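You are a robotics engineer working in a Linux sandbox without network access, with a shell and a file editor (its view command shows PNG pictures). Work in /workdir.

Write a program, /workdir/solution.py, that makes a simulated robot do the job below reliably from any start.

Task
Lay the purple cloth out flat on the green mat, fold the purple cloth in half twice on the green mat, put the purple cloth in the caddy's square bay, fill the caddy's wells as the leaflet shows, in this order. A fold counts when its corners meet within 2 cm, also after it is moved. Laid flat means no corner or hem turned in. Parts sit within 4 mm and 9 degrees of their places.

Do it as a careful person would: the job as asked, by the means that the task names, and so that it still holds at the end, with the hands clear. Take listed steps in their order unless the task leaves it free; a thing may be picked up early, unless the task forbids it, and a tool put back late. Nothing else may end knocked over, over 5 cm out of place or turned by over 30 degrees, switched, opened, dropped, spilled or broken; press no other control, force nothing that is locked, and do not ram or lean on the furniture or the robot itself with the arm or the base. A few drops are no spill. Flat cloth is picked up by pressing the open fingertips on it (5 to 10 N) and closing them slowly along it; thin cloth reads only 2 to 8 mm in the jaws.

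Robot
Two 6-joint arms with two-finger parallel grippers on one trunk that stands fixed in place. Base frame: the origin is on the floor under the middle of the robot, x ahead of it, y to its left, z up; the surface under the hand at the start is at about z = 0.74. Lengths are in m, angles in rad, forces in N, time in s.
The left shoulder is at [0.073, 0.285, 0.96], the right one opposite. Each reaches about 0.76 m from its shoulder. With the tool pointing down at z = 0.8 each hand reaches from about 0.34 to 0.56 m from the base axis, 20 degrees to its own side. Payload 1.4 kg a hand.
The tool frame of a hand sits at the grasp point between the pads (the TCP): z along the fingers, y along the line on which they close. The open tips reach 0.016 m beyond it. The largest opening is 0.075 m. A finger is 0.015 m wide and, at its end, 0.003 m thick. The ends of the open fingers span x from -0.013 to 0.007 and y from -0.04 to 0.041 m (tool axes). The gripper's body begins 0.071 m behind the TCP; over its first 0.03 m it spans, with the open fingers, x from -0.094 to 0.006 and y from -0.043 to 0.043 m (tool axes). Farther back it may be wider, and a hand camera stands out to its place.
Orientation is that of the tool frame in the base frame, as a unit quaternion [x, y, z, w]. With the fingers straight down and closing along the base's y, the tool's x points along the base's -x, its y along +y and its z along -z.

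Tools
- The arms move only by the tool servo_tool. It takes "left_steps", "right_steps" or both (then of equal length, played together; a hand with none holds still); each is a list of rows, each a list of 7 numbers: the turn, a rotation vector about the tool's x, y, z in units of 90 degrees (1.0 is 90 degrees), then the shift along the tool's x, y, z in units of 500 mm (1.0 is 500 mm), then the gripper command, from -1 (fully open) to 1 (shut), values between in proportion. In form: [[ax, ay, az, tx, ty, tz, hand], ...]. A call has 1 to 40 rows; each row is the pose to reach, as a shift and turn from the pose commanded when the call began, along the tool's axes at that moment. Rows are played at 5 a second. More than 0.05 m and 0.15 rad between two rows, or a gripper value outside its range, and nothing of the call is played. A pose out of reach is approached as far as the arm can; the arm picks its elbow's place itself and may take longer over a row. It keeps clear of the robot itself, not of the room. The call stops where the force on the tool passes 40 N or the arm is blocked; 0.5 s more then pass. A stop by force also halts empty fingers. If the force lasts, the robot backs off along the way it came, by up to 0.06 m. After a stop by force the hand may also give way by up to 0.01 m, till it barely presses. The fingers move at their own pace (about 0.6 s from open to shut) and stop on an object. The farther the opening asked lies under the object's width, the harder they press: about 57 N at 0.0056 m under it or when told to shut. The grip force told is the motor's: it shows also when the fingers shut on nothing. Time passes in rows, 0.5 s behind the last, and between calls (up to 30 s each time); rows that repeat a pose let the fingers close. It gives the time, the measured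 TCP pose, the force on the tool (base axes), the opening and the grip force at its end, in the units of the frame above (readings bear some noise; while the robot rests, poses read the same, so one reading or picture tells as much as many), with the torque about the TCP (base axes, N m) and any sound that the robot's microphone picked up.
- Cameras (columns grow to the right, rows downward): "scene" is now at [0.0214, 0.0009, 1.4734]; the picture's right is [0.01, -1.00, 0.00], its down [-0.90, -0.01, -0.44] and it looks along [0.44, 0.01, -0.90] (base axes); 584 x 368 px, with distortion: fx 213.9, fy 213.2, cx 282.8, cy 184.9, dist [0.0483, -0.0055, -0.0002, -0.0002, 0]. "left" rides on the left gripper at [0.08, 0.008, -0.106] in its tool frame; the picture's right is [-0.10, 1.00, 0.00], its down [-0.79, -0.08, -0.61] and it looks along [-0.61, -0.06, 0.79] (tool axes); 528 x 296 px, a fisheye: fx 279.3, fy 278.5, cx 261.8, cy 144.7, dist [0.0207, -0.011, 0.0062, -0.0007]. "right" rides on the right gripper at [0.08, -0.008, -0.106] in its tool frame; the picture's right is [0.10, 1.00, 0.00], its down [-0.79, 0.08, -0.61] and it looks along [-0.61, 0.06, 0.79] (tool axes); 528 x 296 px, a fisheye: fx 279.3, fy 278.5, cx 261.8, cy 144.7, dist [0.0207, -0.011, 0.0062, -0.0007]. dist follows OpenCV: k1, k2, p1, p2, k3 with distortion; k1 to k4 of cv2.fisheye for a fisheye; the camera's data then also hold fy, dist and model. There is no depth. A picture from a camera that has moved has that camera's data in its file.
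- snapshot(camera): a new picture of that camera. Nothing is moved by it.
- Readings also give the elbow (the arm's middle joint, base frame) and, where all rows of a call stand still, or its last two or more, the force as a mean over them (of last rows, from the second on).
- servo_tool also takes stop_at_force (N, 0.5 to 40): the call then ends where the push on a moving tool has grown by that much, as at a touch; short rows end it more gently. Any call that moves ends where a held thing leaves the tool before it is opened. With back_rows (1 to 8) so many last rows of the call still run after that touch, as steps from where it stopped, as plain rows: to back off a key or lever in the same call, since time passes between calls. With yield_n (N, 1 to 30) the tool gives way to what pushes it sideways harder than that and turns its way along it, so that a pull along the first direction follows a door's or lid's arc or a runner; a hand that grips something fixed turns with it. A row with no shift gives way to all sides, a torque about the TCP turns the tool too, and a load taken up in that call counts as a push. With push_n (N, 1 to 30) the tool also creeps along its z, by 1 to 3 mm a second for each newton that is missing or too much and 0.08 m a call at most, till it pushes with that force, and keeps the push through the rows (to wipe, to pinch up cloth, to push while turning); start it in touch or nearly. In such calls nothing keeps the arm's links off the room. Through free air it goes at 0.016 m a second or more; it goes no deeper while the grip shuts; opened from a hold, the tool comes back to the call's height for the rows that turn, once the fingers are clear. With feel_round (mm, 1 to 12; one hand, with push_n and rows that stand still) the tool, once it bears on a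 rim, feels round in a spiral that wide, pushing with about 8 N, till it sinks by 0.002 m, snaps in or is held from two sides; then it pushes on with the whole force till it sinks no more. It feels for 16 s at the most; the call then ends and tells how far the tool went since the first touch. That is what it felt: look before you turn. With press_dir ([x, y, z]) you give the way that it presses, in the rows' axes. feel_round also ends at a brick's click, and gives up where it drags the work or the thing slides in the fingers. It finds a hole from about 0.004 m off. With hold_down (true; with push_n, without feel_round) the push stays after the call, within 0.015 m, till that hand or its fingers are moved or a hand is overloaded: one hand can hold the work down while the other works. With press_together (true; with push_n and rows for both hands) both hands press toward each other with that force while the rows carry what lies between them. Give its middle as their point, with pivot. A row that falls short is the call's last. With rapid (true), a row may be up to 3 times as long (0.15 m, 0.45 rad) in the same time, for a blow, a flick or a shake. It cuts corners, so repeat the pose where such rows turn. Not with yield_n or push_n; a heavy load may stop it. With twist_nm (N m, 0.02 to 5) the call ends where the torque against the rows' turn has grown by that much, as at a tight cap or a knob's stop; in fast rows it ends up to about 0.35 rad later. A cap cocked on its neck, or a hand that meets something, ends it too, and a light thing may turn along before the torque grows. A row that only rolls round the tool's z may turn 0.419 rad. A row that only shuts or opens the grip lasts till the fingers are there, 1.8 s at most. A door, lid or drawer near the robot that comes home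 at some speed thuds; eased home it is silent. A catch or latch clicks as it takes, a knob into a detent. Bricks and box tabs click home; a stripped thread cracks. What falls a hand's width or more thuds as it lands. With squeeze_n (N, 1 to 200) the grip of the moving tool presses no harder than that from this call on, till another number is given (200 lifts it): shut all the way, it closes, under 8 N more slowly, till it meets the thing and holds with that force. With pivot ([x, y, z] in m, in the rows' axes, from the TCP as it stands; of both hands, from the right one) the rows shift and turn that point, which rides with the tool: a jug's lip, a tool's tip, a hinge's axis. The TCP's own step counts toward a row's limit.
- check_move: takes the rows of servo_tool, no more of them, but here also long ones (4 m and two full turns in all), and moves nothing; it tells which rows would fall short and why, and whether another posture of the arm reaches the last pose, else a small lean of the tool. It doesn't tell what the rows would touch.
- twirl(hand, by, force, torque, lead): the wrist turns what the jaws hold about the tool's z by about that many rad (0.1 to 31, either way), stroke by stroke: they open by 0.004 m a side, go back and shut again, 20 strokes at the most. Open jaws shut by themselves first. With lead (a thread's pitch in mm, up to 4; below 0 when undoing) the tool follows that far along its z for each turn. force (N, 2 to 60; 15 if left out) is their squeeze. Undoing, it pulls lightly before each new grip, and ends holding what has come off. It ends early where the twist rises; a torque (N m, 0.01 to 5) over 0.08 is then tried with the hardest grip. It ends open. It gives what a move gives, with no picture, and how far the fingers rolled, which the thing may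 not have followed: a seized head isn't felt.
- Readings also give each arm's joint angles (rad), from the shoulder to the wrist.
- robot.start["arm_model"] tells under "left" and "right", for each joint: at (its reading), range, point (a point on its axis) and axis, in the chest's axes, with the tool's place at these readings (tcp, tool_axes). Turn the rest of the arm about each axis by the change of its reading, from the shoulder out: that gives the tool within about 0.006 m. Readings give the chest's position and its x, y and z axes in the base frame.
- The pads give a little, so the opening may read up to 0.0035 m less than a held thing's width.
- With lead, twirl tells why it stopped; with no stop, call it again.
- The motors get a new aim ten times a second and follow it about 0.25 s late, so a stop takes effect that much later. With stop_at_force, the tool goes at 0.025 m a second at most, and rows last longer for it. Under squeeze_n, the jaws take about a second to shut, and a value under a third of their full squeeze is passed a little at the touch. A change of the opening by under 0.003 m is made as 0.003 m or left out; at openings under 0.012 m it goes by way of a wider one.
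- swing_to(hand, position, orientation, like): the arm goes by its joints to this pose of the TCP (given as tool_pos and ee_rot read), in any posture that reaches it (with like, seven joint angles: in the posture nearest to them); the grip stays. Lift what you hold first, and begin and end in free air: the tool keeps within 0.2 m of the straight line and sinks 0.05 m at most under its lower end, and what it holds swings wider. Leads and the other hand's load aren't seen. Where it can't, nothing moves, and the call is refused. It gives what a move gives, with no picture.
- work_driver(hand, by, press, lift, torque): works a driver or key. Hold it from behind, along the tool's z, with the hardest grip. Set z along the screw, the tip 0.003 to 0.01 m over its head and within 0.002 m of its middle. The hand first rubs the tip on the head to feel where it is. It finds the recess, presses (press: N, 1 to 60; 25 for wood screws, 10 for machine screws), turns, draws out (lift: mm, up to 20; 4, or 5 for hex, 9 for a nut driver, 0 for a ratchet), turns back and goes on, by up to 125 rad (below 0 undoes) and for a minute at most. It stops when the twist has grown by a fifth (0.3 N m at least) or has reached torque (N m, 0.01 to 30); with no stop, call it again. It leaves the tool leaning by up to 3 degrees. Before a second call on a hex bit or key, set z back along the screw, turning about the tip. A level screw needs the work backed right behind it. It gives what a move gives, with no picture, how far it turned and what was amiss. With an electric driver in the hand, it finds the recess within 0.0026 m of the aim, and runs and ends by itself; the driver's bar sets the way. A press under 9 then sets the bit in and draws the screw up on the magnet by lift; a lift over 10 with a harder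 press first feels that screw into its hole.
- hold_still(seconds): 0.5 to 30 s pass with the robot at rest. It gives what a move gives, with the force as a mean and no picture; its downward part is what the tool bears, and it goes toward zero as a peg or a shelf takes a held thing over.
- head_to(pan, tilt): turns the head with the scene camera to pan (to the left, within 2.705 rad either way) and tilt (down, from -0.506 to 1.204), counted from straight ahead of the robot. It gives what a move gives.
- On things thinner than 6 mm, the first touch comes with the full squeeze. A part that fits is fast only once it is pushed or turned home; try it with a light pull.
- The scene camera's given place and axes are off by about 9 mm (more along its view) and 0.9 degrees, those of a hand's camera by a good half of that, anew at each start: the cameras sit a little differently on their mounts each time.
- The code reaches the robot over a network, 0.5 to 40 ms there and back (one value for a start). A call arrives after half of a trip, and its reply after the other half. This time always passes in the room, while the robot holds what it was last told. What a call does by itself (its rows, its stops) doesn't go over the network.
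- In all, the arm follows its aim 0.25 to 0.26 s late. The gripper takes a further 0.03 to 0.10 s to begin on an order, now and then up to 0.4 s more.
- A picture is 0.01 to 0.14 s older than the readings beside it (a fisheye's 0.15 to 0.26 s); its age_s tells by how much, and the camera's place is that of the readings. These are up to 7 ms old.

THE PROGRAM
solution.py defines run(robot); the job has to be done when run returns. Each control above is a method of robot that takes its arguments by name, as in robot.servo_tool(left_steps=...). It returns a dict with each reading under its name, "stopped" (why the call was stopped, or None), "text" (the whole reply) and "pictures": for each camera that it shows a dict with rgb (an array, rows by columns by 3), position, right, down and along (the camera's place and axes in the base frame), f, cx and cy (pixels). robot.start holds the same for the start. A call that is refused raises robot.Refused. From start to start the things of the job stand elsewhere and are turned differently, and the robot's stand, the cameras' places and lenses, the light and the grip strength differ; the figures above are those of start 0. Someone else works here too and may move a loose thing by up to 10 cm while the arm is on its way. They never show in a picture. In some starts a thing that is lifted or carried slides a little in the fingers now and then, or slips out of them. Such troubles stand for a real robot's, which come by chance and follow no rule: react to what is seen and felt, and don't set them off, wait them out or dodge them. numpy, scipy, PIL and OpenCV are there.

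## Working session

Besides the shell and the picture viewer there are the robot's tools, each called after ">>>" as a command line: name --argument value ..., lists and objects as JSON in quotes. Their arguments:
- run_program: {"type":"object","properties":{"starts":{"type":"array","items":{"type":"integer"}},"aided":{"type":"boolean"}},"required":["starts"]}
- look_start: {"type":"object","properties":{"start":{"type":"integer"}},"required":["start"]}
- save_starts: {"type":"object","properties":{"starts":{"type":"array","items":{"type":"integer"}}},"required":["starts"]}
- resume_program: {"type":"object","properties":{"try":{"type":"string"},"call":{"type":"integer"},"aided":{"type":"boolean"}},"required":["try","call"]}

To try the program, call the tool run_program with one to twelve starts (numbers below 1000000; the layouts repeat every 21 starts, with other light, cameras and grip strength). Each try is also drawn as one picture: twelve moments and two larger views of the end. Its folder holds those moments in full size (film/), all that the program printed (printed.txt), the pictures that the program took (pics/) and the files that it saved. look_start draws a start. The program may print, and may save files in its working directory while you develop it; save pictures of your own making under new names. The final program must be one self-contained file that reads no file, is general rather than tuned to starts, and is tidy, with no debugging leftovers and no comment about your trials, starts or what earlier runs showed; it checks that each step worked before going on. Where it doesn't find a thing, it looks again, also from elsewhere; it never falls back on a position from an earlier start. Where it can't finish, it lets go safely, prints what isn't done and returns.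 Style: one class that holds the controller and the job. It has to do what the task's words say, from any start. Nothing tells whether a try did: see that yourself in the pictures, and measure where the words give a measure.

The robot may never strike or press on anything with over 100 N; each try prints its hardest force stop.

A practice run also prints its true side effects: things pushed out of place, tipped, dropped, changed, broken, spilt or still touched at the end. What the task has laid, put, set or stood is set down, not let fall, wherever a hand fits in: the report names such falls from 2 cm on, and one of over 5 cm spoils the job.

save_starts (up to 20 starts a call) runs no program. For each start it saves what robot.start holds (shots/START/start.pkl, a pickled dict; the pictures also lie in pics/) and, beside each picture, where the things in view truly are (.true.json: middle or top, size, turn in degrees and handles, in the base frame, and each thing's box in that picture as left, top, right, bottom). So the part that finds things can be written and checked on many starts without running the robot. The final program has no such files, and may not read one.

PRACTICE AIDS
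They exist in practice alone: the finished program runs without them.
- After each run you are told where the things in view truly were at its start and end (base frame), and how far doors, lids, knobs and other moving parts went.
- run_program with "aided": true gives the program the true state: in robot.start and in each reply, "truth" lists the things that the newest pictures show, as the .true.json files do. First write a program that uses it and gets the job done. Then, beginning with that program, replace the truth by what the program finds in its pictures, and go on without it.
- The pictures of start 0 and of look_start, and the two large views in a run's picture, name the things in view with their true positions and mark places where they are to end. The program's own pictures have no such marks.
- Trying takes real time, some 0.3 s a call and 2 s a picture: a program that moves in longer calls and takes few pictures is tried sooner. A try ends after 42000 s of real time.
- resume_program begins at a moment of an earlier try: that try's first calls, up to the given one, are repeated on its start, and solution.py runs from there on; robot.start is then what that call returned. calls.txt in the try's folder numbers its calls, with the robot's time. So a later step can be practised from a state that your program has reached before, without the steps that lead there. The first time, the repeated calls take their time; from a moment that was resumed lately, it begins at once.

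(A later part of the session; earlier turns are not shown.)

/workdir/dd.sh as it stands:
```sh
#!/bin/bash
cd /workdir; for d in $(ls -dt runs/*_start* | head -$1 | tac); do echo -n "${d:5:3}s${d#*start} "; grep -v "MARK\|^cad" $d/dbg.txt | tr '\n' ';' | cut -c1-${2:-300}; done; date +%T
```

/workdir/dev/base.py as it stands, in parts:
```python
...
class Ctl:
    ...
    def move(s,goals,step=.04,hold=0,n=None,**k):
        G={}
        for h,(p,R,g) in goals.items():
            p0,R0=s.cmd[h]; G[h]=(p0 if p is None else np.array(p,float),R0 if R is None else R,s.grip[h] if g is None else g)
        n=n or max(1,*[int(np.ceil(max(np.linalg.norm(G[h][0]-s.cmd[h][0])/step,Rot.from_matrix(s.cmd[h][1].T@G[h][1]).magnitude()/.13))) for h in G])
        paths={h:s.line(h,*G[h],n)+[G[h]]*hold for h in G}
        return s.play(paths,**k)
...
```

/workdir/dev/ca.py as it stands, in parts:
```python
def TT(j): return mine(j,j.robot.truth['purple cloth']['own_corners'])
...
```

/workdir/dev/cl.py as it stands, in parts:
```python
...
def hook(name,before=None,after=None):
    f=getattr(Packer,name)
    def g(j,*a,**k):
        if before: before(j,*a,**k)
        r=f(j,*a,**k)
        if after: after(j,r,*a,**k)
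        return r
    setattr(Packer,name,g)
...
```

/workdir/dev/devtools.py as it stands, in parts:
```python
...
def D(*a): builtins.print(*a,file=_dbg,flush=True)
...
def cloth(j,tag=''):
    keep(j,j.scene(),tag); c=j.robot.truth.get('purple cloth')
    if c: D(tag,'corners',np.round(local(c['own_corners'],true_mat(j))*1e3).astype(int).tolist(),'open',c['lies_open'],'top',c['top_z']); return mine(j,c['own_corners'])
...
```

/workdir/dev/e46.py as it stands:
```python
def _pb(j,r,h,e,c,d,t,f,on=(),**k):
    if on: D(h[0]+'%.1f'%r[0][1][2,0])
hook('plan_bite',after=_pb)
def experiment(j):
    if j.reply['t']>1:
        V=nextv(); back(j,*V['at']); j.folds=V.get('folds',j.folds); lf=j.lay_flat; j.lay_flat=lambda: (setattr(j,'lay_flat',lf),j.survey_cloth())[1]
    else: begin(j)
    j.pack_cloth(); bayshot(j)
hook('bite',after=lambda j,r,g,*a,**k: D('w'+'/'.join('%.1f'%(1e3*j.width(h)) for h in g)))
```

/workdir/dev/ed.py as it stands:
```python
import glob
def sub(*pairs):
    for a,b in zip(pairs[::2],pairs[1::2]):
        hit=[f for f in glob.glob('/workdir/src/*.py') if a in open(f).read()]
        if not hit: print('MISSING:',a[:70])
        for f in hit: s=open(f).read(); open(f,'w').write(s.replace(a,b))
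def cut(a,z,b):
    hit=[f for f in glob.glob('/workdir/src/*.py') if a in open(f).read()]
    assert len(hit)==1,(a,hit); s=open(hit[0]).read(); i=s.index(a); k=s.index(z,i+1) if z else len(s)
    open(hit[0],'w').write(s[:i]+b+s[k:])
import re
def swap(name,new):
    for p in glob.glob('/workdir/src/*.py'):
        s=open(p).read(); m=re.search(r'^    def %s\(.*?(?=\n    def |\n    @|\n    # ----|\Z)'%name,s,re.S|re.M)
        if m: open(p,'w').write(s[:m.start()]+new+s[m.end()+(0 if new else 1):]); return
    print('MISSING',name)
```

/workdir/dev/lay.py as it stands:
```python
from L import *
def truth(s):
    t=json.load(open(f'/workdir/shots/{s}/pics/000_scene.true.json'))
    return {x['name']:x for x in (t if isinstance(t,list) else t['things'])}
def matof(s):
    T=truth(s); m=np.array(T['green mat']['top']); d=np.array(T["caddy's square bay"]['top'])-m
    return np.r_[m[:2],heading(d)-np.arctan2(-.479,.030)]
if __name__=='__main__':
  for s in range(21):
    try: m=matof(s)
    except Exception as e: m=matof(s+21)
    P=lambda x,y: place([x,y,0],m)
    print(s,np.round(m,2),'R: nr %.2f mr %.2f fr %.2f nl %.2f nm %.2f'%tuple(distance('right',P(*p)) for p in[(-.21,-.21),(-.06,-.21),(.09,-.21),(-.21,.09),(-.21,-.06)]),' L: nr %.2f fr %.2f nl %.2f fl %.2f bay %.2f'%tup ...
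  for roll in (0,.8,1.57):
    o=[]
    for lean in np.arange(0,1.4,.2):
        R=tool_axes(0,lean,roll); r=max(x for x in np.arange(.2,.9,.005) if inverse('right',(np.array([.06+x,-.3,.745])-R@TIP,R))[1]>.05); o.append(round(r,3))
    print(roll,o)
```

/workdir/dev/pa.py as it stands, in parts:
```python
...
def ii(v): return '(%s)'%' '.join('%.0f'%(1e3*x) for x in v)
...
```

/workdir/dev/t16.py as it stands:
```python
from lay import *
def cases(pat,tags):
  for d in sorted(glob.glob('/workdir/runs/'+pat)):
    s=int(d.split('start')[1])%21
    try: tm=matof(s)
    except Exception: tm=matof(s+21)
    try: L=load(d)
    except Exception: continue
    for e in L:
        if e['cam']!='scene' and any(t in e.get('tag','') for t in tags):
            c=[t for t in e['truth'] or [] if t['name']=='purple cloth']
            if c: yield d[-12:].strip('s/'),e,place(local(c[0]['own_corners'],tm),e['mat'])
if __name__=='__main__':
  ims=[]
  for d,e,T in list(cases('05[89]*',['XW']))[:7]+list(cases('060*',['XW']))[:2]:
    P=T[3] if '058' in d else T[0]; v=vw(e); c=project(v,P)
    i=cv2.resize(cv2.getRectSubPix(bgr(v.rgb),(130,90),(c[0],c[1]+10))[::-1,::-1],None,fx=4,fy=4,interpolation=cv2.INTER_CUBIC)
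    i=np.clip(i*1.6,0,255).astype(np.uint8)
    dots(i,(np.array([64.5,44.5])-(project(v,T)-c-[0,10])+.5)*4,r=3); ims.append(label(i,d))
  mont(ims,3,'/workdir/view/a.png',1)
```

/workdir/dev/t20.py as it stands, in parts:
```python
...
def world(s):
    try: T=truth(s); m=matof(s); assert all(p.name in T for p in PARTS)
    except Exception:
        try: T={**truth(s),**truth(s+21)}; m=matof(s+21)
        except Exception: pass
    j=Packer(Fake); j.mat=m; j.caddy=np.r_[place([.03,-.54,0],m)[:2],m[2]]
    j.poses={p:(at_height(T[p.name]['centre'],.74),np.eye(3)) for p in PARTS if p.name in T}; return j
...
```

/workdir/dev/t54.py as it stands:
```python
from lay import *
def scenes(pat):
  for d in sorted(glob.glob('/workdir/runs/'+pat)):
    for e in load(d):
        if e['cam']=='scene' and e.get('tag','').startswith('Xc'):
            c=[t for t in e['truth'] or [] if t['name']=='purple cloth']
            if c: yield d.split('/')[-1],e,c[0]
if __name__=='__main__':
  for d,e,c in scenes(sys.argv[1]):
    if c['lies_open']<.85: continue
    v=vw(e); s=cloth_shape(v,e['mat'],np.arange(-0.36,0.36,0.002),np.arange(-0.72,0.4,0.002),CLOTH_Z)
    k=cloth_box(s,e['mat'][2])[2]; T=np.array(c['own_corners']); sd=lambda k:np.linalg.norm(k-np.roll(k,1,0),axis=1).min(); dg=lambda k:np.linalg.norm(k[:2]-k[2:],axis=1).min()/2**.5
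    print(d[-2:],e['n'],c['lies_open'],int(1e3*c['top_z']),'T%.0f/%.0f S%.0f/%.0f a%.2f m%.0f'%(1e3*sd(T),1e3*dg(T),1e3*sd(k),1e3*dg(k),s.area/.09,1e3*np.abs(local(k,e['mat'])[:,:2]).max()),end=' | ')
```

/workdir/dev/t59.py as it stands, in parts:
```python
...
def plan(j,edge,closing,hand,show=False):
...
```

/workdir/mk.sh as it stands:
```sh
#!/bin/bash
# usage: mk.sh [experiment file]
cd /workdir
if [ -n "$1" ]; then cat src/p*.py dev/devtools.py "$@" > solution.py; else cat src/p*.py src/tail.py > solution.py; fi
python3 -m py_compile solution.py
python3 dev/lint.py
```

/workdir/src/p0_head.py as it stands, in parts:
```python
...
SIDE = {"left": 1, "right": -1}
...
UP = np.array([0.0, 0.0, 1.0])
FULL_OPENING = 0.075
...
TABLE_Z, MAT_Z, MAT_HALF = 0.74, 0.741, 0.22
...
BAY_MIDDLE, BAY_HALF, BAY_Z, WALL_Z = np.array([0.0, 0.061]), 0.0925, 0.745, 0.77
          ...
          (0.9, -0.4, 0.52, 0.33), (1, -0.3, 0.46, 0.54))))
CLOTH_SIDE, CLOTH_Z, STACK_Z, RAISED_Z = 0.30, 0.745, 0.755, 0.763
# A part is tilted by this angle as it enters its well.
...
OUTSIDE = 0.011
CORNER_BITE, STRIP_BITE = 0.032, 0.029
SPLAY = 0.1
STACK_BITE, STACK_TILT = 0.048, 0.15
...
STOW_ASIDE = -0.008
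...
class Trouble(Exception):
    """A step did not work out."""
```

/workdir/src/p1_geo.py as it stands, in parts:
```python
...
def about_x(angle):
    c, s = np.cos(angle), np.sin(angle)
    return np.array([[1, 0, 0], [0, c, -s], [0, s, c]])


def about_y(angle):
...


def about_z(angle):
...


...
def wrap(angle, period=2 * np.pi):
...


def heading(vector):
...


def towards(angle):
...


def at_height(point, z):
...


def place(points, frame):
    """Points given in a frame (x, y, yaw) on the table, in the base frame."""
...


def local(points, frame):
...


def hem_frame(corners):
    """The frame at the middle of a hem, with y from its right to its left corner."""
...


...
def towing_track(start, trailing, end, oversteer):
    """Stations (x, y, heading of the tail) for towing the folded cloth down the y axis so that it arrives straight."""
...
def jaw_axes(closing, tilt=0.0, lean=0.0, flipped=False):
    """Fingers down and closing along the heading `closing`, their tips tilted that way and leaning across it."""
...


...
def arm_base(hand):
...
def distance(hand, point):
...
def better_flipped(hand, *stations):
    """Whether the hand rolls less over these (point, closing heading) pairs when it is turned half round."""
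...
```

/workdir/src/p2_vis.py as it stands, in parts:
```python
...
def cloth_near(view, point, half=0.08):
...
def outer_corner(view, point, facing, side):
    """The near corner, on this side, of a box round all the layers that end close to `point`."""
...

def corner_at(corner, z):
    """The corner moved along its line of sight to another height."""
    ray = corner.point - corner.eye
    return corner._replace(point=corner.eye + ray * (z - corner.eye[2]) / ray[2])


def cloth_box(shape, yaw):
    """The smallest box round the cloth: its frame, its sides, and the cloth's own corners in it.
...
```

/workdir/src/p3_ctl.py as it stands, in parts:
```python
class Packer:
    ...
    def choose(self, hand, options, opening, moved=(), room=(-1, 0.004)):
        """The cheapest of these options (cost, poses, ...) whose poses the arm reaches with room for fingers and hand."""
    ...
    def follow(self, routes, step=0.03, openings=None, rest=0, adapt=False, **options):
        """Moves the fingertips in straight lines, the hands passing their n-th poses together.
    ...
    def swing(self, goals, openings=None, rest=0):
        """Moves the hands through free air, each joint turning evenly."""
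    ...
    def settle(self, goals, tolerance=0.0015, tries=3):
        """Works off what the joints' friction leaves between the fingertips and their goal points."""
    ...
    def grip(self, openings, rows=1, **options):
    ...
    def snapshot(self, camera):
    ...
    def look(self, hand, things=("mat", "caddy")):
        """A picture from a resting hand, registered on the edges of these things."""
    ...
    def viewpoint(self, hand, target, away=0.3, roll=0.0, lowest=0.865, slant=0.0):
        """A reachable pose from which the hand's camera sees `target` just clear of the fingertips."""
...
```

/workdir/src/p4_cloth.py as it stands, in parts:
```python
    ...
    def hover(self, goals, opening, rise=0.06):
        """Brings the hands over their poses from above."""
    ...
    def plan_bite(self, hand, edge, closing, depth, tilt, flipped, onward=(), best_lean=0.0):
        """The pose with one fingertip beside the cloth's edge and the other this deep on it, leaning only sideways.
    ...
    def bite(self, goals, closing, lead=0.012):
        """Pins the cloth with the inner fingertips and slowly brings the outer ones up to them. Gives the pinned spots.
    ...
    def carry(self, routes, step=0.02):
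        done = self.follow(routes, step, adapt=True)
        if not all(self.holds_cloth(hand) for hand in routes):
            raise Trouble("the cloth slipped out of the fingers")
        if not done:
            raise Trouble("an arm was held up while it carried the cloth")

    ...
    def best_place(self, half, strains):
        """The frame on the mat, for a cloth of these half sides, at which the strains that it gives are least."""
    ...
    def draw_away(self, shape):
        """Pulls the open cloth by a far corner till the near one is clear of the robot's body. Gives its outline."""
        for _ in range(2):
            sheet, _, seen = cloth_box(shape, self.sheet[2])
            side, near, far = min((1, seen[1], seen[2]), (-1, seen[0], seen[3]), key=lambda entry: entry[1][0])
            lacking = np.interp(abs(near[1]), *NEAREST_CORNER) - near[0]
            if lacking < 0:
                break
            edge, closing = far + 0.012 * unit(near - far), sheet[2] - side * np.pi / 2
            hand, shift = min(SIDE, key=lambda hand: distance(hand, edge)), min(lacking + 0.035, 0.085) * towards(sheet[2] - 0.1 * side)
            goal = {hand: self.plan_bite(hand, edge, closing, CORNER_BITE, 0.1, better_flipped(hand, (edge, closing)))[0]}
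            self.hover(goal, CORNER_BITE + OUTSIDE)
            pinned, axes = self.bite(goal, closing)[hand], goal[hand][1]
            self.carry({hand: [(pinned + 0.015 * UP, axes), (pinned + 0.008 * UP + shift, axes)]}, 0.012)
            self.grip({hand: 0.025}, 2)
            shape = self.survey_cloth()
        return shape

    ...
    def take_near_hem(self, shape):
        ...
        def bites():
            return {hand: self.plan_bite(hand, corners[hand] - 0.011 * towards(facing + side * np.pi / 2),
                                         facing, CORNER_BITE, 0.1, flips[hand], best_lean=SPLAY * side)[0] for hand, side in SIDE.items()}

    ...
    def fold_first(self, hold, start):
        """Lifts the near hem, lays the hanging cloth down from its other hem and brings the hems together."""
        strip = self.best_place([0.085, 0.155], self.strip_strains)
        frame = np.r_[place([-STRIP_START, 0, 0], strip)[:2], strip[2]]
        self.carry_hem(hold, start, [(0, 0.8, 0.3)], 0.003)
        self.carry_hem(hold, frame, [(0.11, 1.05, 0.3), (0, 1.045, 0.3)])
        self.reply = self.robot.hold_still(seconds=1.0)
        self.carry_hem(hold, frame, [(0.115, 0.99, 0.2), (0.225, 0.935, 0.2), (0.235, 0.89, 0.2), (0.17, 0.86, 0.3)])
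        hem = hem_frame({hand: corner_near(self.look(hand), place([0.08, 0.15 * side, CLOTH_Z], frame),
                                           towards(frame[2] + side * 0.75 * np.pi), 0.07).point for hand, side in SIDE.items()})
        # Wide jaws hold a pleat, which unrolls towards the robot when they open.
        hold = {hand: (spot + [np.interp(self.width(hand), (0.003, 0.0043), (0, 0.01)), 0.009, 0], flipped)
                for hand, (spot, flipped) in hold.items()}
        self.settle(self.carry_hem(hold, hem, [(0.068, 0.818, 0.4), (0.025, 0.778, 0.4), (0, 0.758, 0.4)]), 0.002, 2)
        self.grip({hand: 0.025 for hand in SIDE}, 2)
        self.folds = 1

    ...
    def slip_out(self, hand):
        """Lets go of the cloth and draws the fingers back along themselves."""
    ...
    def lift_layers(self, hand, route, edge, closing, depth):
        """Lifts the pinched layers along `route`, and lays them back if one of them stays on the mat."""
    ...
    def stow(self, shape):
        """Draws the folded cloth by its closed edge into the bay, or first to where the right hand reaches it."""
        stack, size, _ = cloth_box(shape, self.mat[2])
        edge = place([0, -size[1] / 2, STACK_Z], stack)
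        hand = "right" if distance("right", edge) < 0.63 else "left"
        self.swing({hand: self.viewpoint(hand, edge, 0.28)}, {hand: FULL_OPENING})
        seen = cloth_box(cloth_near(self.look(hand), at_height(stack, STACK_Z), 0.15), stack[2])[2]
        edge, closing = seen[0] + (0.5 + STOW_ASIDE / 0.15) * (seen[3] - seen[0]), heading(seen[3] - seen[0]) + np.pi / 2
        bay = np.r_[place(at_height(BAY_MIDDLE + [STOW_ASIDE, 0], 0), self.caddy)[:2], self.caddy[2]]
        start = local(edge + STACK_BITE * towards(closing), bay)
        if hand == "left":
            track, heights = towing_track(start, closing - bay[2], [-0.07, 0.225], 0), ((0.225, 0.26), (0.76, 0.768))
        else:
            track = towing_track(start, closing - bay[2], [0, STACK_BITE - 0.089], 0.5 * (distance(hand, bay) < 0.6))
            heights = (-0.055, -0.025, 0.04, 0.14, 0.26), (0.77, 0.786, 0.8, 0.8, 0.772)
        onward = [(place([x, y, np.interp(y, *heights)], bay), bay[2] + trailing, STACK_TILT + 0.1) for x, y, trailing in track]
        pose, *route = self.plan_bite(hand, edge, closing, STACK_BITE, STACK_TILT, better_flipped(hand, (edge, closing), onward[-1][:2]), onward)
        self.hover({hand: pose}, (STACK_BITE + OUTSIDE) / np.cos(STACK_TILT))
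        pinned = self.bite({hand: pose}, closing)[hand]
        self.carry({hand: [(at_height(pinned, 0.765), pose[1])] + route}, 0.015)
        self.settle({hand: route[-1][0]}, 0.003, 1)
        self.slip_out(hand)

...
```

```bash
cd /workdir/dev; cat > t68.py <<'E'
from t20 import *
for s in range(21):
    j=world(s); st=j.best_place([.085,.155],j.strip_strains); e=place([.022,-.52,.77],j.mat)
    print(s,'yaw%.2f'%j.mat[2],'L',np.round(local(arm_base('left'),j.mat)[:2],2),'R',np.round(local(arm_base('right'),j.mat)[:2],2),'strip',np.round(local(at_height(st,0),j.mat)[:2],3),'%.1f'%(st[2]-j.mat[2]),'bay dL%.2f dR%.2f'%(distance('left',e),distance('right',e)),'edge dR %.2f'%distance('right',place([local(at_height(st,0),j.mat)[0],-.2,0],j.mat)))
E
python3 t68.py
```

```text
0 yaw0.24 L [-0.28  0.18] R [-0.42 -0.4 ] strip [0.011 0.011] 0.0 bay dL0.76 dR0.46 edge dR 0.48
1 yaw0.11 L [-0.36  0.25] R [-0.42 -0.34] strip [-0.066  0.044] 0.0 bay dL0.86 dR0.48 edge dR 0.38
2 yaw0.01 L [-0.49  0.01] R [-0.5  -0.59] strip [-0.088 -0.044] 0.0 bay dL0.73 dR0.52 edge dR 0.57
3 yaw-0.12 L [-0.57 -0.08] R [-0.5  -0.67] strip [-0.099 -0.044] 0.0 bay dL0.74 dR0.54 edge dR 0.62
4 yaw-0.24 L [-0.52 -0.16] R [-0.38 -0.75] strip [-0.088 -0.044] 0.0 bay dL0.65 dR0.46 edge dR 0.62
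5 yaw0.22 L [-0.42  0.07] R [-0.55 -0.52] strip [-0.088 -0.044] 0.0 bay dL0.74 dR0.57 edge dR 0.56
6 yaw-0.04 L [-0.41  0.21] R [-0.39 -0.39] strip [-0.088  0.044] 0.0 bay dL0.85 dR0.43 edge dR 0.36
7 yaw0.23 L [-0.39  0.02] R [-0.53 -0.57] strip [-0.066 -0.044] 0.0 bay dL0.67 dR0.55 edge dR 0.59
8 yaw-0.05 L [-0.43 -0.12] R [-0.4  -0.72] strip [-0.088 -0.044] 0.0 bay dL0.61 dR0.46 edge dR 0.60
9 yaw0.55 L [-0.26  0.1 ] R [-0.58 -0.41] strip [ 0.044 -0.033] -0.2 bay dL0.68 dR0.61 edge dR 0.65
10 yaw-0.05 L [-0.48 -0.08] R [-0.45 -0.68] strip [-0.088 -0.044] 0.0 bay dL0.67 dR0.50 edge dR 0.60
11 yaw0.11 L [-0.46  0.27] R [-0.53 -0.33] strip [-0.099  0.044] 0.0 bay dL0.93 dR0.58 edge dR 0.45
12 yaw-0.02 L [-0.43  0.22] R [-0.41 -0.38] strip [-0.088  0.044] 0.0 bay dL0.87 dR0.46 edge dR 0.37
13 yaw0.13 L [-0.4   0.29] R [-0.48 -0.3 ] strip [-0.088  0.044] 0.0 bay dL0.92 dR0.55 edge dR 0.41
14 yaw0.02 L [-0.5  -0.03] R [-0.51 -0.63] strip [-0.088 -0.044] 0.0 bay dL0.72 dR0.54 edge dR 0.60
15 yaw-0.12 L [-0.54 -0.1 ] R [-0.46 -0.7 ] strip [-0.088 -0.044] 0.0 bay dL0.70 dR0.52 edge dR 0.62
16 yaw0.12 L [-0.42  0.24] R [-0.49 -0.36] strip [-0.088  0.044] 0.0 bay dL0.88 dR0.54 edge dR 0.43
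17 yaw-0.12 L [-0.5  -0.14] R [-0.43 -0.73] strip [-0.088 -0.044] 0.0 bay dL0.65 dR0.50 edge dR 0.63
18 yaw0.08 L [-0.36  0.21] R [-0.41 -0.39] strip [-0.066  0.044] 0.0 bay dL0.83 dR0.45 edge dR 0.39
19 yaw0.61 L [-0.25  0.15] R [-0.6  -0.35] strip [ 0.033 -0.033] -0.2 bay dL0.72 dR0.64 edge dR 0.65
20 yaw0.19 L [-0.41  0.28] R [-0.52 -0.31] strip [-0.088  0.044] 0.0 bay dL0.91 dR0.58 edge dR 0.45
```

```bash
cd /workdir/dev; cat e56.py; echo; cat e55.py; cat variant.txt; cat t62.py t55.py
```

```text
def shot(j,h,tag):
    v=j.snapshot(h); v.hidden=np.zeros(1); keep(j,v,'XB'+tag)
def bite2(j,h,goal,closing,stages,force,gain,show):
    j.touch_down({h:goal},force,.018)
    tip,axes=j.pose(h); s=np.sign(axes[:,1]@towards(closing)); w=j.width(h); pinned=tip+s*w/2*axes[:,1]; F=j.reply[h+'_force'][2]
    point,A,_=forward(h,j.command[h]); pivot=point+A@(TIP+[0,s*w/2,0]); extra=0; sink=(j.read_pose(h)[0]-point)[2]
    if show: shot(j,h,'0')
    for plan in stages if show or gain else [sum(stages,[])]:
        C=[]
        for gap,dt,lead,dz in plan:
            R=turn(dt*towards(closing-np.pi/2))@A; C.append(inverse(h,(pivot-R@(TIP+[0,s*gap/2e3,0])+(extra+lead/1e3)*towards(closing)+dz/1e3*UP,R))[0])
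        j.play({h:C},{h:[p[0]/1e3 for p in plan]},squeeze_n=200)
        t,a=j.pose(h); drift=(t+s*j.width(h)/2*a[:,1]-pinned)@towards(closing); extra-=gain*drift
        if show: shot(j,h,'%d F%.0f'%(gap,j.reply[h+'_force'][2]))
    return pinned,dict(F=F,sink=1e3*sink,drift=1e3*drift,t0=s*axes[2,1],t1=s*a[2,1],lean=axes[2,0])
def plain(dep,lead): return [[(g,0,lead,0) for g in list(np.linspace(dep+11,0,2+(dep+11)//7))+[0]]]
def one(j,end,name,show=0,lat=.062):
    dep,tilt,force,gain,stages=BITES[name]; dep/=1e3
    h='left'; T=TT(j); up,lo,ot=((0,3,2),(1,2,3))[end]; way=unit((T[ot]-T[lo])*[1,1,0]); c=heading(way); far=np.cross(way,UP)*(1-2*end)
    ins=(T[up]-T[lo])@way; edge=at_height(T[lo],.745)+lat*far; fl=better_flipped(h,(edge,c)); g=j.plan_bite(h,edge,c,dep,tilt,fl)[0]
    if j.pose(h)[0][2]>.85 or np.linalg.norm(j.pose(h)[0]-edge)>.15: j.hover({h:g},.075,rise=.05)
    else: j.follow({h:[(g[0]+.05*UP,g[1])]},openings={h:.075})
    E=local(cloth_near(j.look(h),edge,.035).edge,(*edge[:2],c)); off=np.percentile(E[np.abs(E[:,1])<.008,0],20); edge=edge+off*way; g=j.plan_bite(h,edge,c,dep,tilt,fl)[0]; j.grip({h:dep+OUTSIDE})
    p,info=bite2(j,h,g,c,stages,force,gain,show); w=j.width(h); R=turn((.35-tilt)*towards(c-np.pi/2))@g[1]
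    j.follow({h:[(p+.07*UP+.03*way,g[1])],},.02,adapt=True); shot(j,h,name+' up'); U=TT(j); t=j.pose(h)[0]; zs=1e3*(U[[up,lo]]-t)[:,2]
    j.follow({h:[(p+.04*UP+.008*way,R),(p+.008*UP-.004*way,R)]},.02,adapt=True); w2=j.width(h); t=j.pose(h)[0]
    j.follow({h:[(t-.012*way,R)]},openings={h:.03}); j.follow({h:[(t+.004*UP-.03*way,R),(t+.04*UP-.03*way,R)]},.02,adapt=True); j.snapshot(h); U=TT(j)
    d=1e3*((p-T[[up,lo]])-(t-U[[up,lo]]))@way
    D({k:round(float(v),2) if k!='n' else v for k,v in dict(n=name,end=end,ins=1e3*ins,off=1e3*off,w=1e3*w,w2=1e3*w2,zA=zs[0],zD=zs[1],dA=d[0],dD=d[1],**info).items()})
BITES=dict(
 P=(29,.1,7,0,plain(29,21)), Q=(34,.22,7,0,plain(34,21)),
 S=(32,.15,7,1.5,[[(43,0,12,0),(39,0,12,0)],[(35,0,12,0)],[(29,0,12,0)],[(23,0,12,0),(17,0,12,0)],[(11,0,12,0),(5,0,12,0),(0,0,12,0),(0,0,12,0)]]),
 R=(32,.12,7,0,[[(43,0,15,0),(37,0,15,0),(31,.03,15,0),(25,.08,15,0)],[(19,.16,15,0),(14,.26,15,0)],[(8,.33,15,0),(0,.33,15,0),(0,.33,15,0)]]))
def experiment(j):
    if j.reply['t']>1:
        V=nextv(); back(j,*V['at']); j.snapshot('scene'); todo=V['do']
    else:
        begin(j); j.fold_first(*j.take_near_hem(j.lay_flat())); j.survey_cloth(); rng=np.random.default_rng(int(1e4*j.mat[0]))
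        todo=[(k%2,n,0) for k,n in enumerate(np.r_[rng.permutation(list(BITES)),rng.permutation(list(BITES))])]
    for e,n,show in todo:
        try: one(j,e,str(n),show)
        except (Trouble,IndexError) as t: D(t)
    j.fold_second(j.survey_cloth()); j.survey_cloth()

def rel(j,tag,h='left'):
    v=j.snapshot(h); v.hidden=np.zeros(1); keep(j,v,'XB'+tag); P=local(np.r_[TT(j),[j.pose(h)[0]]],j.mat); d=P-P[2]
    return 'w%.1f '%(1e3*j.width(h))+' '.join(n+'%.0f/%.0f/%.0f'%tuple(1e3*x) for n,x in zip('ABCDT',d) if n in 'ADT').replace('-0','0')
_c=Packer.carry
def cc(j,routes,step=.02):
    for p in routes['left']: _c(j,{'left':[p]},step); D(rel(j,'m'))
Packer.carry=cc
def so(j,h):
    D('s',rel(j,'s')); j.grip({h:.03},3); D('g',rel(j,'g')); tip,axes=j.pose(h); j.follow({h:[(tip-.04*axes[:,2],axes)]},.015,adapt=True); D('o',rel(j,'o'))
Packer.slip_out=so
hook('bite',after=lambda j,r,*a,**k: D('b',rel(j,'b')))
def experiment(j):
    V=nextv(); back(j,*V['at']); j.fold_second(j.survey_cloth()); j.survey_cloth()
[dict(at=('137_start59',43),do=[(7,0,-4),(7,0,-4),(11,2,-4),(7,-5,-4),(11,-3,-8),(0,0,0)])]
from t16 import *
ims=[]
for d,e,T in list(cases(sys.argv[1],sys.argv[2].split(',')))[slice(*eval(sys.argv[3]))]:
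    i=np.clip(bgr(e['pic']['rgb'])*1.3,0,255).astype(np.uint8).copy(); v=vw(e)
    for n,p in zip('ABCD',project(v,T)): cv2.putText(i,n,tuple(np.clip(p,-99,999).astype(int).tolist()),0,.5,(0,255,255))
    ims.append(label(i,d[-2:]+' '+e['tag'][:8]+e['tag'][-5:]))
mont(ims,int(sys.argv[4]),'/workdir/view/a.png',float(sys.argv[5]))
from t54 import *
ims=[]; want=sys.argv[2].split(',')
for d,e,c in scenes(sys.argv[1]):
    k='%s@%d'%(d.split('start')[1],e['n'])
    if k in want or want==['all'] or e['tag'] in want:
        v=vw(e); st=np.arange(.26,-.26,-.002); p=project(v,grid(e['mat'],st,st,CLOTH_Z)).astype(np.float32)
        i=cv2.remap(bgr(v.rgb),p[...,0],p[...,1],cv2.INTER_CUBIC); ims.append(label(np.clip(i*1.3,0,255).astype(np.uint8),k))
mont(ims,int(sys.argv[3]),'/workdir/view/a.png',1)
```

```bash
cd /workdir && cat > dev/x.py <<'E'
from ed import *
swap('fold_second','''    def bite_strip(self, hand, shape):
        """Takes both layers at the strip's right end. Gives the bitten edge, the pinned spot, the near corners and the flip."""
        strip, _, seen = cloth_box(shape, self.mat[2])
        closing, ends = strip[2] + np.pi / 2, {}
        flipped = better_flipped(hand, ((seen[0] + seen[3]) / 2, closing), ((seen[1] + seen[2]) / 2, closing))
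        for end, corner in (("left", seen[1]), ("right", seen[0])):
            self.hover({hand: (corner - 0.005 * towards(strip[2]), jaw_axes(closing, 0, 0, flipped))}, FULL_OPENING, rise=0.08)
            ends[end] = outer_corner(self.look(hand), at_height(corner, STRIP_Z), strip[2], SIDE[end])
        closing = heading(ends["left"] - ends["right"])
        edge = at_height(ends["right"] + 0.062 * towards(closing - np.pi / 2), CLOTH_Z)
        self.follow({hand: [(edge + 0.05 * UP, jaw_axes(closing, 0.1, 0, flipped))]}, adapt=True)
        edge = edge_near(self.look(hand), edge, closing)
        pose = self.plan_bite(hand, edge, closing, STRIP_BITE, 0.1, flipped)[0]
        self.grip({hand: STRIP_BITE + OUTSIDE})
        return edge, self.bite({hand: pose}, closing, 0.021)[hand], ends, flipped

    def tow_strip(self, hand, raised, end, shift):
        """Draws the strip along by its raised end. Gives the frame of its other end, moved as that is seen to move."""
        (tip, axes), way, outlines = raised, towards(end[2] + np.pi / 2), []
        taut = tip - 0.055 * way - 0.045 * UP
        for moved, route in ((0, []), (shift, [(taut, axes), (taut - shift * way, axes)])):
            self.carry({hand: route + [(tip - moved * way, about_z(0.3) @ axes)]}, 0.015)
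            outlines.append(cloth_near(self.look(hand), place([0.075, -0.03 - moved, STRIP_Z], end), 0.13).edge)
        before = local(outlines[0], end)
        before = before[before[:, 1] > -0.06]
        return least_squares(lambda frame: cdist(place(before, frame), outlines[1]).min(1), end - shift * way,
                             loss="soft_l1", f_scale=0.001, x_scale=[0.01, 0.01, 0.1]).x

    def fold_second(self, shape):
        """Lays the strip's right end over onto its left end, where the right hand will reach the fold."""
        hand = "left"
        edge, start, ends, flipped = self.bite_strip(hand, shape)
        strip = hem_frame(ends)
        end, (across, along, _) = np.r_[ends["left"][:2], strip[2]], local(start, strip)
        first, span = local(start, end), 0.008 - 2 * along

        def route():
            return [(place(first + [-0.003 * share, share * span, height], end), jaw_axes(end[2] + np.pi / 2, tilt, 0, flipped))
                    for share, height, tilt in ((0, 0.008, 0.1), (0.08, 0.065, 0.1), (0.31, 0.118, -0.05), (0.55, 0.134, -0.4),
                                                (0.8, 0.1, -0.85), (0.97, 0.052, -1.1), (1.04, 0.018, -1.1))]

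        self.lift_layers(hand, route()[:3], edge, strip[2] + np.pi / 2, 0.024)
        for shift in np.arange(0, 0.2, 0.01):
            crease = place([[x, -shift, 0] for x in (0, across, 0.16)], strip)
            if distance("right", crease[1]) < 0.58 or local(crease, self.mat)[:, 1].min() < 0.03 - MAT_HALF:
                break
        if shift > 0.04:
            end = self.tow_strip(hand, route()[2], end, shift)
        self.folds = 2
        self.carry({hand: route()[3:]})
        self.settle({hand: route()[-1][0]}, 0.002, 2)
        self.slip_out(hand)
''')
sub('''def corner_at(corner, z):''','''def edge_near(view, point, inward):
    """Where a line through `point` along the heading `inward` enters the cloth."""
    edge = local(cloth_near(view, point, 0.035).edge, (*point[:2], inward))
    return point + np.percentile(edge[np.argsort(np.abs(edge[:, 1]))[:32], 0], 20) * towards(inward)


def corner_at(corner, z):''',
'CLOTH_SIDE, CLOTH_Z, STACK_Z, RAISED_Z = 0.30, 0.745, 0.755, 0.763','CLOTH_SIDE, CLOTH_Z, STRIP_Z, STACK_Z, RAISED_Z = 0.30, 0.745, 0.747, 0.755, 0.763',
'distance("right", edge) < 0.63 else','distance("right", edge) < 0.665 else',
'''        if not done:
            raise Trouble("an arm was held up''','''        if not done and any(np.linalg.norm(self.pose(hand)[0] - route[-1][0]) > 0.02 for hand, route in routes.items()):
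            raise Trouble("an arm was held up''',
'(0, 0.01)), 0.009, 0]','(0, 0.01)), 0.007, 0]')
E
cd dev && python3 x.py && cd .. && cat >> dev/ca.py <<'E'
def _t0(j,*a): j.snapshot('left'); j.T0=TT(j)
def _t1(j,r,h,raised,end,shift):
    T=TT(j); a=local(j.T0,end); b=local(T,r); D('tow%.0f'%(1e3*shift)+ii(local(at_height(r,0),end)[:2])+'%.0fdeg'%np.degrees(r[2]-end[2]),'B'+ii((b-a)[1,:2])+'C'+ii((b-a)[2,:2]))
hook('tow_strip',before=_t0,after=_t1)
E
ls runs/137_start57/*.pkl runs/137_start56/*.pkl; echo "[dict(at=('137_start56',109),folds=1)]" > dev/variant.txt; echo 0 > dev/count.txt; ./mk.sh dev/cl.py dev/pa.py dev/ca.py dev/e46.py
```

```text
runs/137_start56/log.pkl
runs/137_start56/state_109.pkl
runs/137_start56/state_134.pkl
runs/137_start56/state_136.pkl
runs/137_start56/state_140.pkl
runs/137_start56/state_144.pkl
runs/137_start56/state_148.pkl
runs/137_start56/state_152.pkl
runs/137_start56/state_156.pkl
runs/137_start56/state_160.pkl
runs/137_start56/state_42.pkl
runs/137_start56/state_76.pkl
runs/137_start56/state_end.pkl
runs/137_start57/log.pkl
runs/137_start57/state_109.pkl
runs/137_start57/state_133.pkl
runs/137_start57/state_152.pkl
runs/137_start57/state_173.pkl
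runs/137_start57/state_43.pkl
runs/137_start57/state_77.pkl
runs/137_start57/state_end.pkl
```

>>> resume_program --try "137_start56" --call 109 --aided true

```text
start 56: the program ran to its end; ended at 404 s after 116 calls; force stops 0; side effects: none; picture: runs/144_start56/film.png
truly, at the start (base frame, m): purple cloth middle [0.511, 0.047, 0.749], its own corners [[0.604, -0.008, 0.762], [0.332, 0.086, 0.766], [0.388, 0.079, 0.748], [0.678, 0.085, 0.743]], 43% lying open; green mat top [0.557, 0.338, 0.741], turned -89.0 degrees; caddy's square bay top [0.596, -0.14, 0.745], turned -89.0 degrees; wax tin middle [0.418, -0.08, 0.76], turned -17.0 degrees; chrome paste tin middle [0.442, -0.241, 0.76], turned 85.0 degrees; alloy polish bottle middle [0.447, -0.323, 0.782], turned -72.0 degrees; touch-up paint bottle middle [0.341, -0.212, 0.77], turned 87.0 degrees; visor spray bottle middle [0.353, -0.359, 0.785], turned 80.0 degrees; saddle soap bottle middle [0.401, -0.165, 0.78], turned -20.0 degrees; spoke brush middle [0.331, -0.023, 0.777], turned 53.0 degrees; caddy middle [0.597, -0.201, 0.755], turned -89.0 degrees
truly, at the end (base frame, m):
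```

```bash
cd /workdir && ./dd.sh 1 600
```

```text
144s56 0;@2 A-2/13 B5/8;w6.8;tow140(-6 -127)3deg B(1 0)C(1 4);@39 A-3/5 B5/2 D1/3 M9;the right hand has no pose with enough room;@47 A-3/5 B5/2 D1/3 M9;the right hand has no pose with enough room;@55 A-3/5 B5/2 D1/3 M9;the right hand has no pose with enough room;@63 A-3/5 B5/2 D1/3 M9;the right hand has no pose with enough room;@71 A-3/5 B5/2 D1/3 M9;the right hand has no pose with enough room;@79 A-3/5 B5/2 D1/3 M9;the right hand has no pose with enough room;@87 A-3/5 B5/2 D1/3 M9;the right hand has no pose with enough room;@95 A-3/5 B5/2 D1/3 M9;the right hand has no pose with enough room;@103 A-3/
18:39:35
```

```bash
cd /workdir/dev; cat > t69.py <<'E'
from t59 import *
if len(sys.argv)>1: L=[int(sys.argv[1])]
else: L=(2,3,4,5,7,8,9,10,14,15,17,19)
for s in L:
    j=world(s); st=j.best_place([.085,.155],j.strip_strains); o=[]
    for shift in np.arange(0,.2,.01):
        crease=place([[x,-shift,0] for x in (-.08,-.018,.08)],st)
        if distance('right',crease[1])<.58 or local(crease,j.mat)[:,1].min()<.03-MAT_HALF: break
    for sh in (shift-.015,shift+.01)[:3-len(sys.argv)]:
        edge=place([-.012,-sh,.755],st); closing=st[2]+np.pi/2+.05
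        try: P,on=plan(j,edge,closing,'right',len(L)==1); R=P[0][1]; o.append('d%.2f l%.2f s%.2f'%(distance('right',edge),R[2,0],wrap(heading(R[:,1])-closing,np.pi)))
        except Trouble: o.append('FAIL d%.2f'%distance('right',edge))
    print(s,'shift %.2f'%shift,*o,[(p.name[:5],*np.round(local(f[0],j.mat)[:2],2).tolist()) for p,f in j.poses.items() if local(f[0],j.mat)[1]>-.43])
E
python3 t69.py; python3 t69.py 14
```

```text
2 shift 0.13 d0.59 l-0.52 s-0.30 d0.57 l-0.52 s0.00 [('wax t', -0.14, -0.43), ('saddl', -0.24, -0.38)]
3 shift 0.15 d0.63 l-0.67 s0.00 d0.61 l-0.60 s0.00 [('touch', -0.13, -0.41)]
4 shift 0.15 FAIL d0.63 d0.61 l-0.64 s0.15 [('saddl', -0.22, -0.43)]
5 shift 0.10 d0.59 l-0.60 s-0.30 d0.58 l-0.60 s-0.30 [('alloy', -0.24, -0.37), ('saddl', -0.12, -0.4)]
7 shift 0.15 d0.59 l-0.60 s-0.15 d0.58 l-0.60 s0.00 [('alloy', -0.15, -0.41)]
8 shift 0.15 FAIL d0.61 d0.59 l-0.56 s0.00 [('chrom', -0.12, -0.4)]
9 shift 0.15 d0.63 l-0.60 s0.00 d0.62 l-0.56 s0.00 [('saddl', -0.2, -0.41)]
10 shift 0.15 d0.61 l-0.56 s0.30 d0.59 l-0.52 s0.00 [('alloy', -0.22, -0.42), ('saddl', -0.11, -0.41)]
14 shift 0.15 d0.61 l-0.60 s0.00 d0.59 l-0.60 s0.00 [('wax t', -0.15, -0.42), ('spoke', -0.23, -0.36)]
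15 shift 0.15 FAIL d0.63 d0.61 l-0.60 s0.15 []
17 shift 0.15 FAIL d0.64 FAIL d0.62 []
19 shift 0.15 FAIL d0.62 d0.61 l-0.56 s-0.15 [('spoke', -0.13, -0.4), ('touch', -0.2, -0.41)]
flip False d 0.6076984764600997 0.5459949848730465
lean -0.00 margin -1.54@7 clear 57@8
lean 0.15 margin -1.90@7 clear 44@8
lean -0.15 margin -1.16@7 clear 72@7
lean 0.29 margin -2.24@7 clear 30@8
lean -0.00 margin -1.54@7 clear 57@8
lean -0.29 margin -0.77@7 clear 67@15
lean 0.15 margin -1.93@7 clear 43@8
lean 0.43 margin -2.55@7 clear 4@8
lean -0.15 margin -1.12@7 clear 73@7
lean -0.43 margin -0.38@7 clear 42@15
lean 0.29 margin -2.29@7 clear 27@8
lean 0.56 margin -2.83@7 clear -22@8
lean -0.00 margin -1.54@7 clear 57@8
lean -0.29 margin -0.70@7 clear 57@15
lean -0.56 margin 0.01@7 clear 17@14
lean 0.15 margin -1.96@7 clear 41@8
lean 0.43 margin -2.62@7 clear -4@8
lean 0.67 margin -3.08@7 clear -45@8
lean -0.15 margin -1.09@7 clear 74@7
lean -0.43 margin -0.28@7 clear 28@15
lean -0.67 margin 0.37@7 clear 3@15
lean 0.29 margin -2.35@7 clear 21@8
lean 0.56 margin -2.92@7 clear -32@8
lean -0.29 margin -0.63@7 clear 47@15
lean -0.56 margin 0.13@7 clear 6@15
lean 0.43 margin -2.70@7 clear -12@8
lean 0.67 margin -3.18@7 clear -56@9
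lean -0.43 margin -0.18@7 clear 14@14
lean -0.67 margin 0.37@0 clear -4@15
lean 0.56 margin -3.01@7 clear -45@15
lean -0.56 margin 0.16@0 clear -3@15
lean 0.67 margin -3.27@7 clear -74@15
lean -0.67 margin 0.37@0 clear -6@15
14 shift 0.15 FAIL d0.61 [('wax t', -0.15, -0.42), ('spoke', -0.23, -0.36)]
```

```bash
cd /workdir && cat > dev/x.py <<'E'
from ed import *
swap('plan_bite','''    def plan_bite(self, hand, edge, closing, depth, tilt, flipped, best_lean=0.0):
        """The pose with one fingertip beside the cloth's edge and the other this deep on it, leaning only sideways."""
        options = []
        for lean, swivel in product(np.arange(-0.8, 0.96, 0.05), (0, 0.15, -0.15, 0.3, -0.3)):
            axes = jaw_axes(closing + swivel, tilt, lean, flipped)
            inner = at_height(edge + depth * towards(closing), MAT_Z + 0.005 * abs(axes[2, 0]) + np.tan(tilt) * (depth + OUTSIDE) / 2)
            options.append((abs(lean - best_lean) + 1.5 * abs(swivel), [(inner - (depth + OUTSIDE) / 2 * towards(closing + swivel), axes)]))
        return self.choose(hand, options, (depth + OUTSIDE) / np.cos(tilt))[0][0]
''')
sub('better_flipped(hand, (edge, closing)))[0]}','better_flipped(hand, (edge, closing)))}',
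'best_lean=SPLAY * side)[0] for','SPLAY * side) for',
'STRIP_BITE, 0.1, flipped)[0]','STRIP_BITE, 0.1, flipped)')
swap('stow','''    def plan_towing(self, hand, edge, closing):
        """The pose in which the hand takes the folded cloth, and its route, which keeps the pinched edge as level as it can."""
        bay = np.r_[place(at_height(BAY_MIDDLE + [STOW_ASIDE, 0], 0), self.caddy)[:2], self.caddy[2]]
        start = local(edge + STACK_BITE * towards(closing), bay)
        if hand == "left":
            track, heights = towing_track(start, closing - bay[2], [-0.07, 0.225], 0), ((0.225, 0.26), (0.76, 0.768))
        else:
            track = towing_track(start, closing - bay[2], [0, STACK_BITE - 0.089], 0.5 * (distance(hand, bay) < 0.6))
            heights = (-0.055, -0.025, 0.04, 0.14, 0.26), (0.77, 0.786, 0.8, 0.8, 0.772)
        stations = [(place([x, y, np.interp(y, *heights)], bay), bay[2] + trailing) for x, y, trailing in track]
        lean = np.interp(max(distance(hand, point) for point, _ in stations), (0.46, 0.62), (0, 0.55))
        pose = self.plan_bite(hand, edge, closing, STACK_BITE, STACK_TILT, better_flipped(hand, (edge, closing), stations[-1]), lean)
        grip = about_y(-0.1) @ about_z(-closing) @ pose[1]
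        return pose, [self.choose(hand, [(abs(roll) + 2 * abs(swivel), [(point, about_z(way + swivel) @ about_x(roll) @ grip)])
                                         for roll, swivel in product(np.arange(-0.6, 0.61, 0.02), (0, 0.15, -0.15, 0.3, -0.3))],
                                  0.03, room=(-1, 0.012))[0][0] for point, way in stations]

    def stow(self, shape):
        """Draws the folded cloth by its closed edge into the bay, or first to where the right hand reaches it."""
        stack, size, _ = cloth_box(shape, self.mat[2])
        edge = place([0, -size[1] / 2, STACK_Z], stack)
        hand = "right" if distance("right", edge) < 0.65 else "left"
        self.swing({hand: self.viewpoint(hand, edge, 0.28)}, {hand: FULL_OPENING})
        seen = cloth_box(cloth_near(self.look(hand), at_height(stack, STACK_Z), 0.15), stack[2])[2]
        edge, closing = seen[0] + (0.5 + STOW_ASIDE / 0.15) * (seen[3] - seen[0]), heading(seen[3] - seen[0]) + np.pi / 2
        pose, route = self.plan_towing(hand, edge, closing)
        self.hover({hand: pose}, (STACK_BITE + OUTSIDE) / np.cos(STACK_TILT))
        pinned = self.bite({hand: pose}, closing)[hand]
        self.carry({hand: [(at_height(pinned, 0.765), pose[1])] + route}, 0.015)
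        self.settle({hand: route[-1][0]}, 0.003, 1)
        self.slip_out(hand)
''')
E
cd dev && python3 x.py && cat > t69.py <<'E'
from t20 import *
import time
L=[int(a) for a in sys.argv[1:]] or range(21)
for s in L:
    j=world(s); st=j.best_place([.085,.155],j.strip_strains); o=[]
    for shift in np.arange(0,.2,.01):
        crease=place([[x,-shift,0] for x in (-.08,-.018,.08)],st)
        if distance('right',crease[1])<.5 or local(crease,j.mat)[:,1].min()<.015-MAT_HALF: break
    for sh in (shift-.025,shift):
        edge=place([-.012,-sh,.755],st); closing=st[2]+np.pi/2+.05
        try: P,on=j.plan_towing('right',edge,closing); R=P[1]; l=[np.arcsin(p[1][2,0]) for p in on]; o.append('d%.2f l%.2f s%.2f [%.2f %.2f %.2f]'%(distance('right',edge),np.arcsin(R[2,0]),wrap(heading(R[:,1])-closing,np.pi),min(l),max(l),l[-1]))
        except Trouble: o.append('FAIL d%.2f'%distance('right',edge))
    print(s,'shift %.2f'%shift,'dL%.2f'%distance('left',place([-.018,-shift-.1,0],st)),*o)
E
python3 t69.py
```

```text
0 shift 0.14 dL0.49 d0.52 l-0.30 s0.00 [-0.29 -0.29 -0.29] d0.50 l-0.25 s0.00 [-0.24 -0.24 -0.24]
1 shift 0.02 dL0.43 d0.52 l-0.30 s0.00 [-0.29 -0.29 -0.29] d0.50 l-0.25 s0.00 [-0.24 -0.24 -0.24]
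2 shift 0.17 dL0.50 d0.57 l-0.49 s0.00 [-0.52 -0.48 -0.48] d0.55 l-0.44 s0.00 [-0.51 -0.44 -0.44]
3 shift 0.17 dL0.51 d0.62 l-0.69 s0.00 [-0.67 -0.65 -0.67] d0.60 l-0.54 s0.00 [-0.57 -0.53 -0.53]
4 shift 0.17 dL0.44 d0.62 l-0.79 s0.15 [-0.78 -0.66 -0.66] d0.60 l-0.69 s0.00 [-0.67 -0.67 -0.67]
5 shift 0.17 dL0.49 d0.56 l-0.54 s0.00 [-0.65 -0.53 -0.53] d0.54 l-0.54 s0.00 [-0.65 -0.47 -0.53]
6 shift 0.03 dL0.43 d0.52 l-0.30 s0.00 [-0.29 -0.29 -0.29] d0.50 l-0.20 s0.00 [-0.19 -0.19 -0.19]
7 shift 0.17 dL0.45 d0.59 l-0.54 s0.00 [-0.63 -0.53 -0.53] d0.57 l-0.54 s0.00 [-0.59 -0.53 -0.53]
8 shift 0.17 dL0.38 d0.61 l-0.69 s0.00 [-0.67 -0.67 -0.67] d0.58 l-0.54 s0.00 [-0.53 -0.41 -0.41]
9 shift 0.16 dL0.45 d0.63 l-0.64 s0.00 [-0.63 -0.59 -0.59] d0.62 l-0.54 s0.00 [-0.59 -0.53 -0.55]
10 shift 0.17 dL0.44 d0.61 l-0.64 s0.00 [-0.63 -0.47 -0.47] d0.59 l-0.54 s0.00 [-0.53 -0.47 -0.47]
11 shift 0.09 dL0.54 d0.52 l-0.44 s0.00 [-0.51 -0.44 -0.47] d0.50 l-0.44 s0.00 [-0.55 -0.44 -0.47]
12 shift 0.03 dL0.44 d0.52 l-0.30 s0.00 [-0.29 -0.29 -0.29] d0.50 l-0.25 s0.00 [-0.24 -0.24 -0.24]
13 shift 0.02 dL0.48 d0.52 l-0.35 s0.00 [-0.42 -0.34 -0.42] d0.50 l-0.35 s0.00 [-0.42 -0.34 -0.42]
14 shift 0.17 dL0.48 d0.60 l-0.54 s0.00 [-0.61 -0.53 -0.53] d0.58 l-0.54 s0.00 [-0.59 -0.53 -0.53]
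15 shift 0.17 dL0.48 d0.63 l-0.79 s0.00 [-0.77 -0.50 -0.50] d0.61 l-0.59 s0.00 [-0.58 -0.54 -0.58]
16 shift 0.09 dL0.50 d0.52 l-0.40 s0.00 [-0.45 -0.39 -0.39] d0.50 l-0.35 s0.00 [-0.40 -0.34 -0.34]
17 shift 0.17 dL0.43 d0.64 l-0.84 s0.15 [-0.83 -0.47 -0.47] d0.61 l-0.74 s0.00 [-0.72 -0.45 -0.45]
18 shift 0.06 dL0.43 d0.52 l-0.30 s0.00 [-0.29 -0.29 -0.29] d0.50 l-0.20 s0.00 [-0.19 -0.19 -0.19]
19 shift 0.16 dL0.48 d0.62 l-0.59 s0.00 [-0.70 -0.58 -0.64] d0.61 l-0.54 s0.00 [-0.71 -0.55 -0.65]
20 shift 0.08 dL0.51 d0.52 l-0.44 s0.00 [-0.53 -0.44 -0.51] d0.50 l-0.40 s0.00 [-0.53 -0.39 -0.53]
```

```bash
cd /workdir && sed -i 's/distance("right", crease\[1\]) < 0.58 or local(crease, self.mat)\[:, 1\].min() < 0.03 - MAT_HALF/distance("right", crease[1]) < 0.54 or local(crease, self.mat)[:, 1].min() < 0.018 - MAT_HALF/; s/np.arange(0, 0.2, 0.01):/np.arange(0, 0.25, 0.005):/' src/p4_cloth.py && python3 - <<'E'
s=open('/workdir/dev/e46.py').read(); a=s.index('def experiment')
open('/workdir/dev/e46.py','w').write("hook('plan_towing',after=lambda j,r,h,*a: D(h[0]+'%.1f'%r[0][1][2,0]))\n"+s[a:])
E
echo 0 > dev/count.txt; ./mk.sh dev/cl.py dev/pa.py dev/ca.py dev/e46.py
```

```text
(no output)
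```

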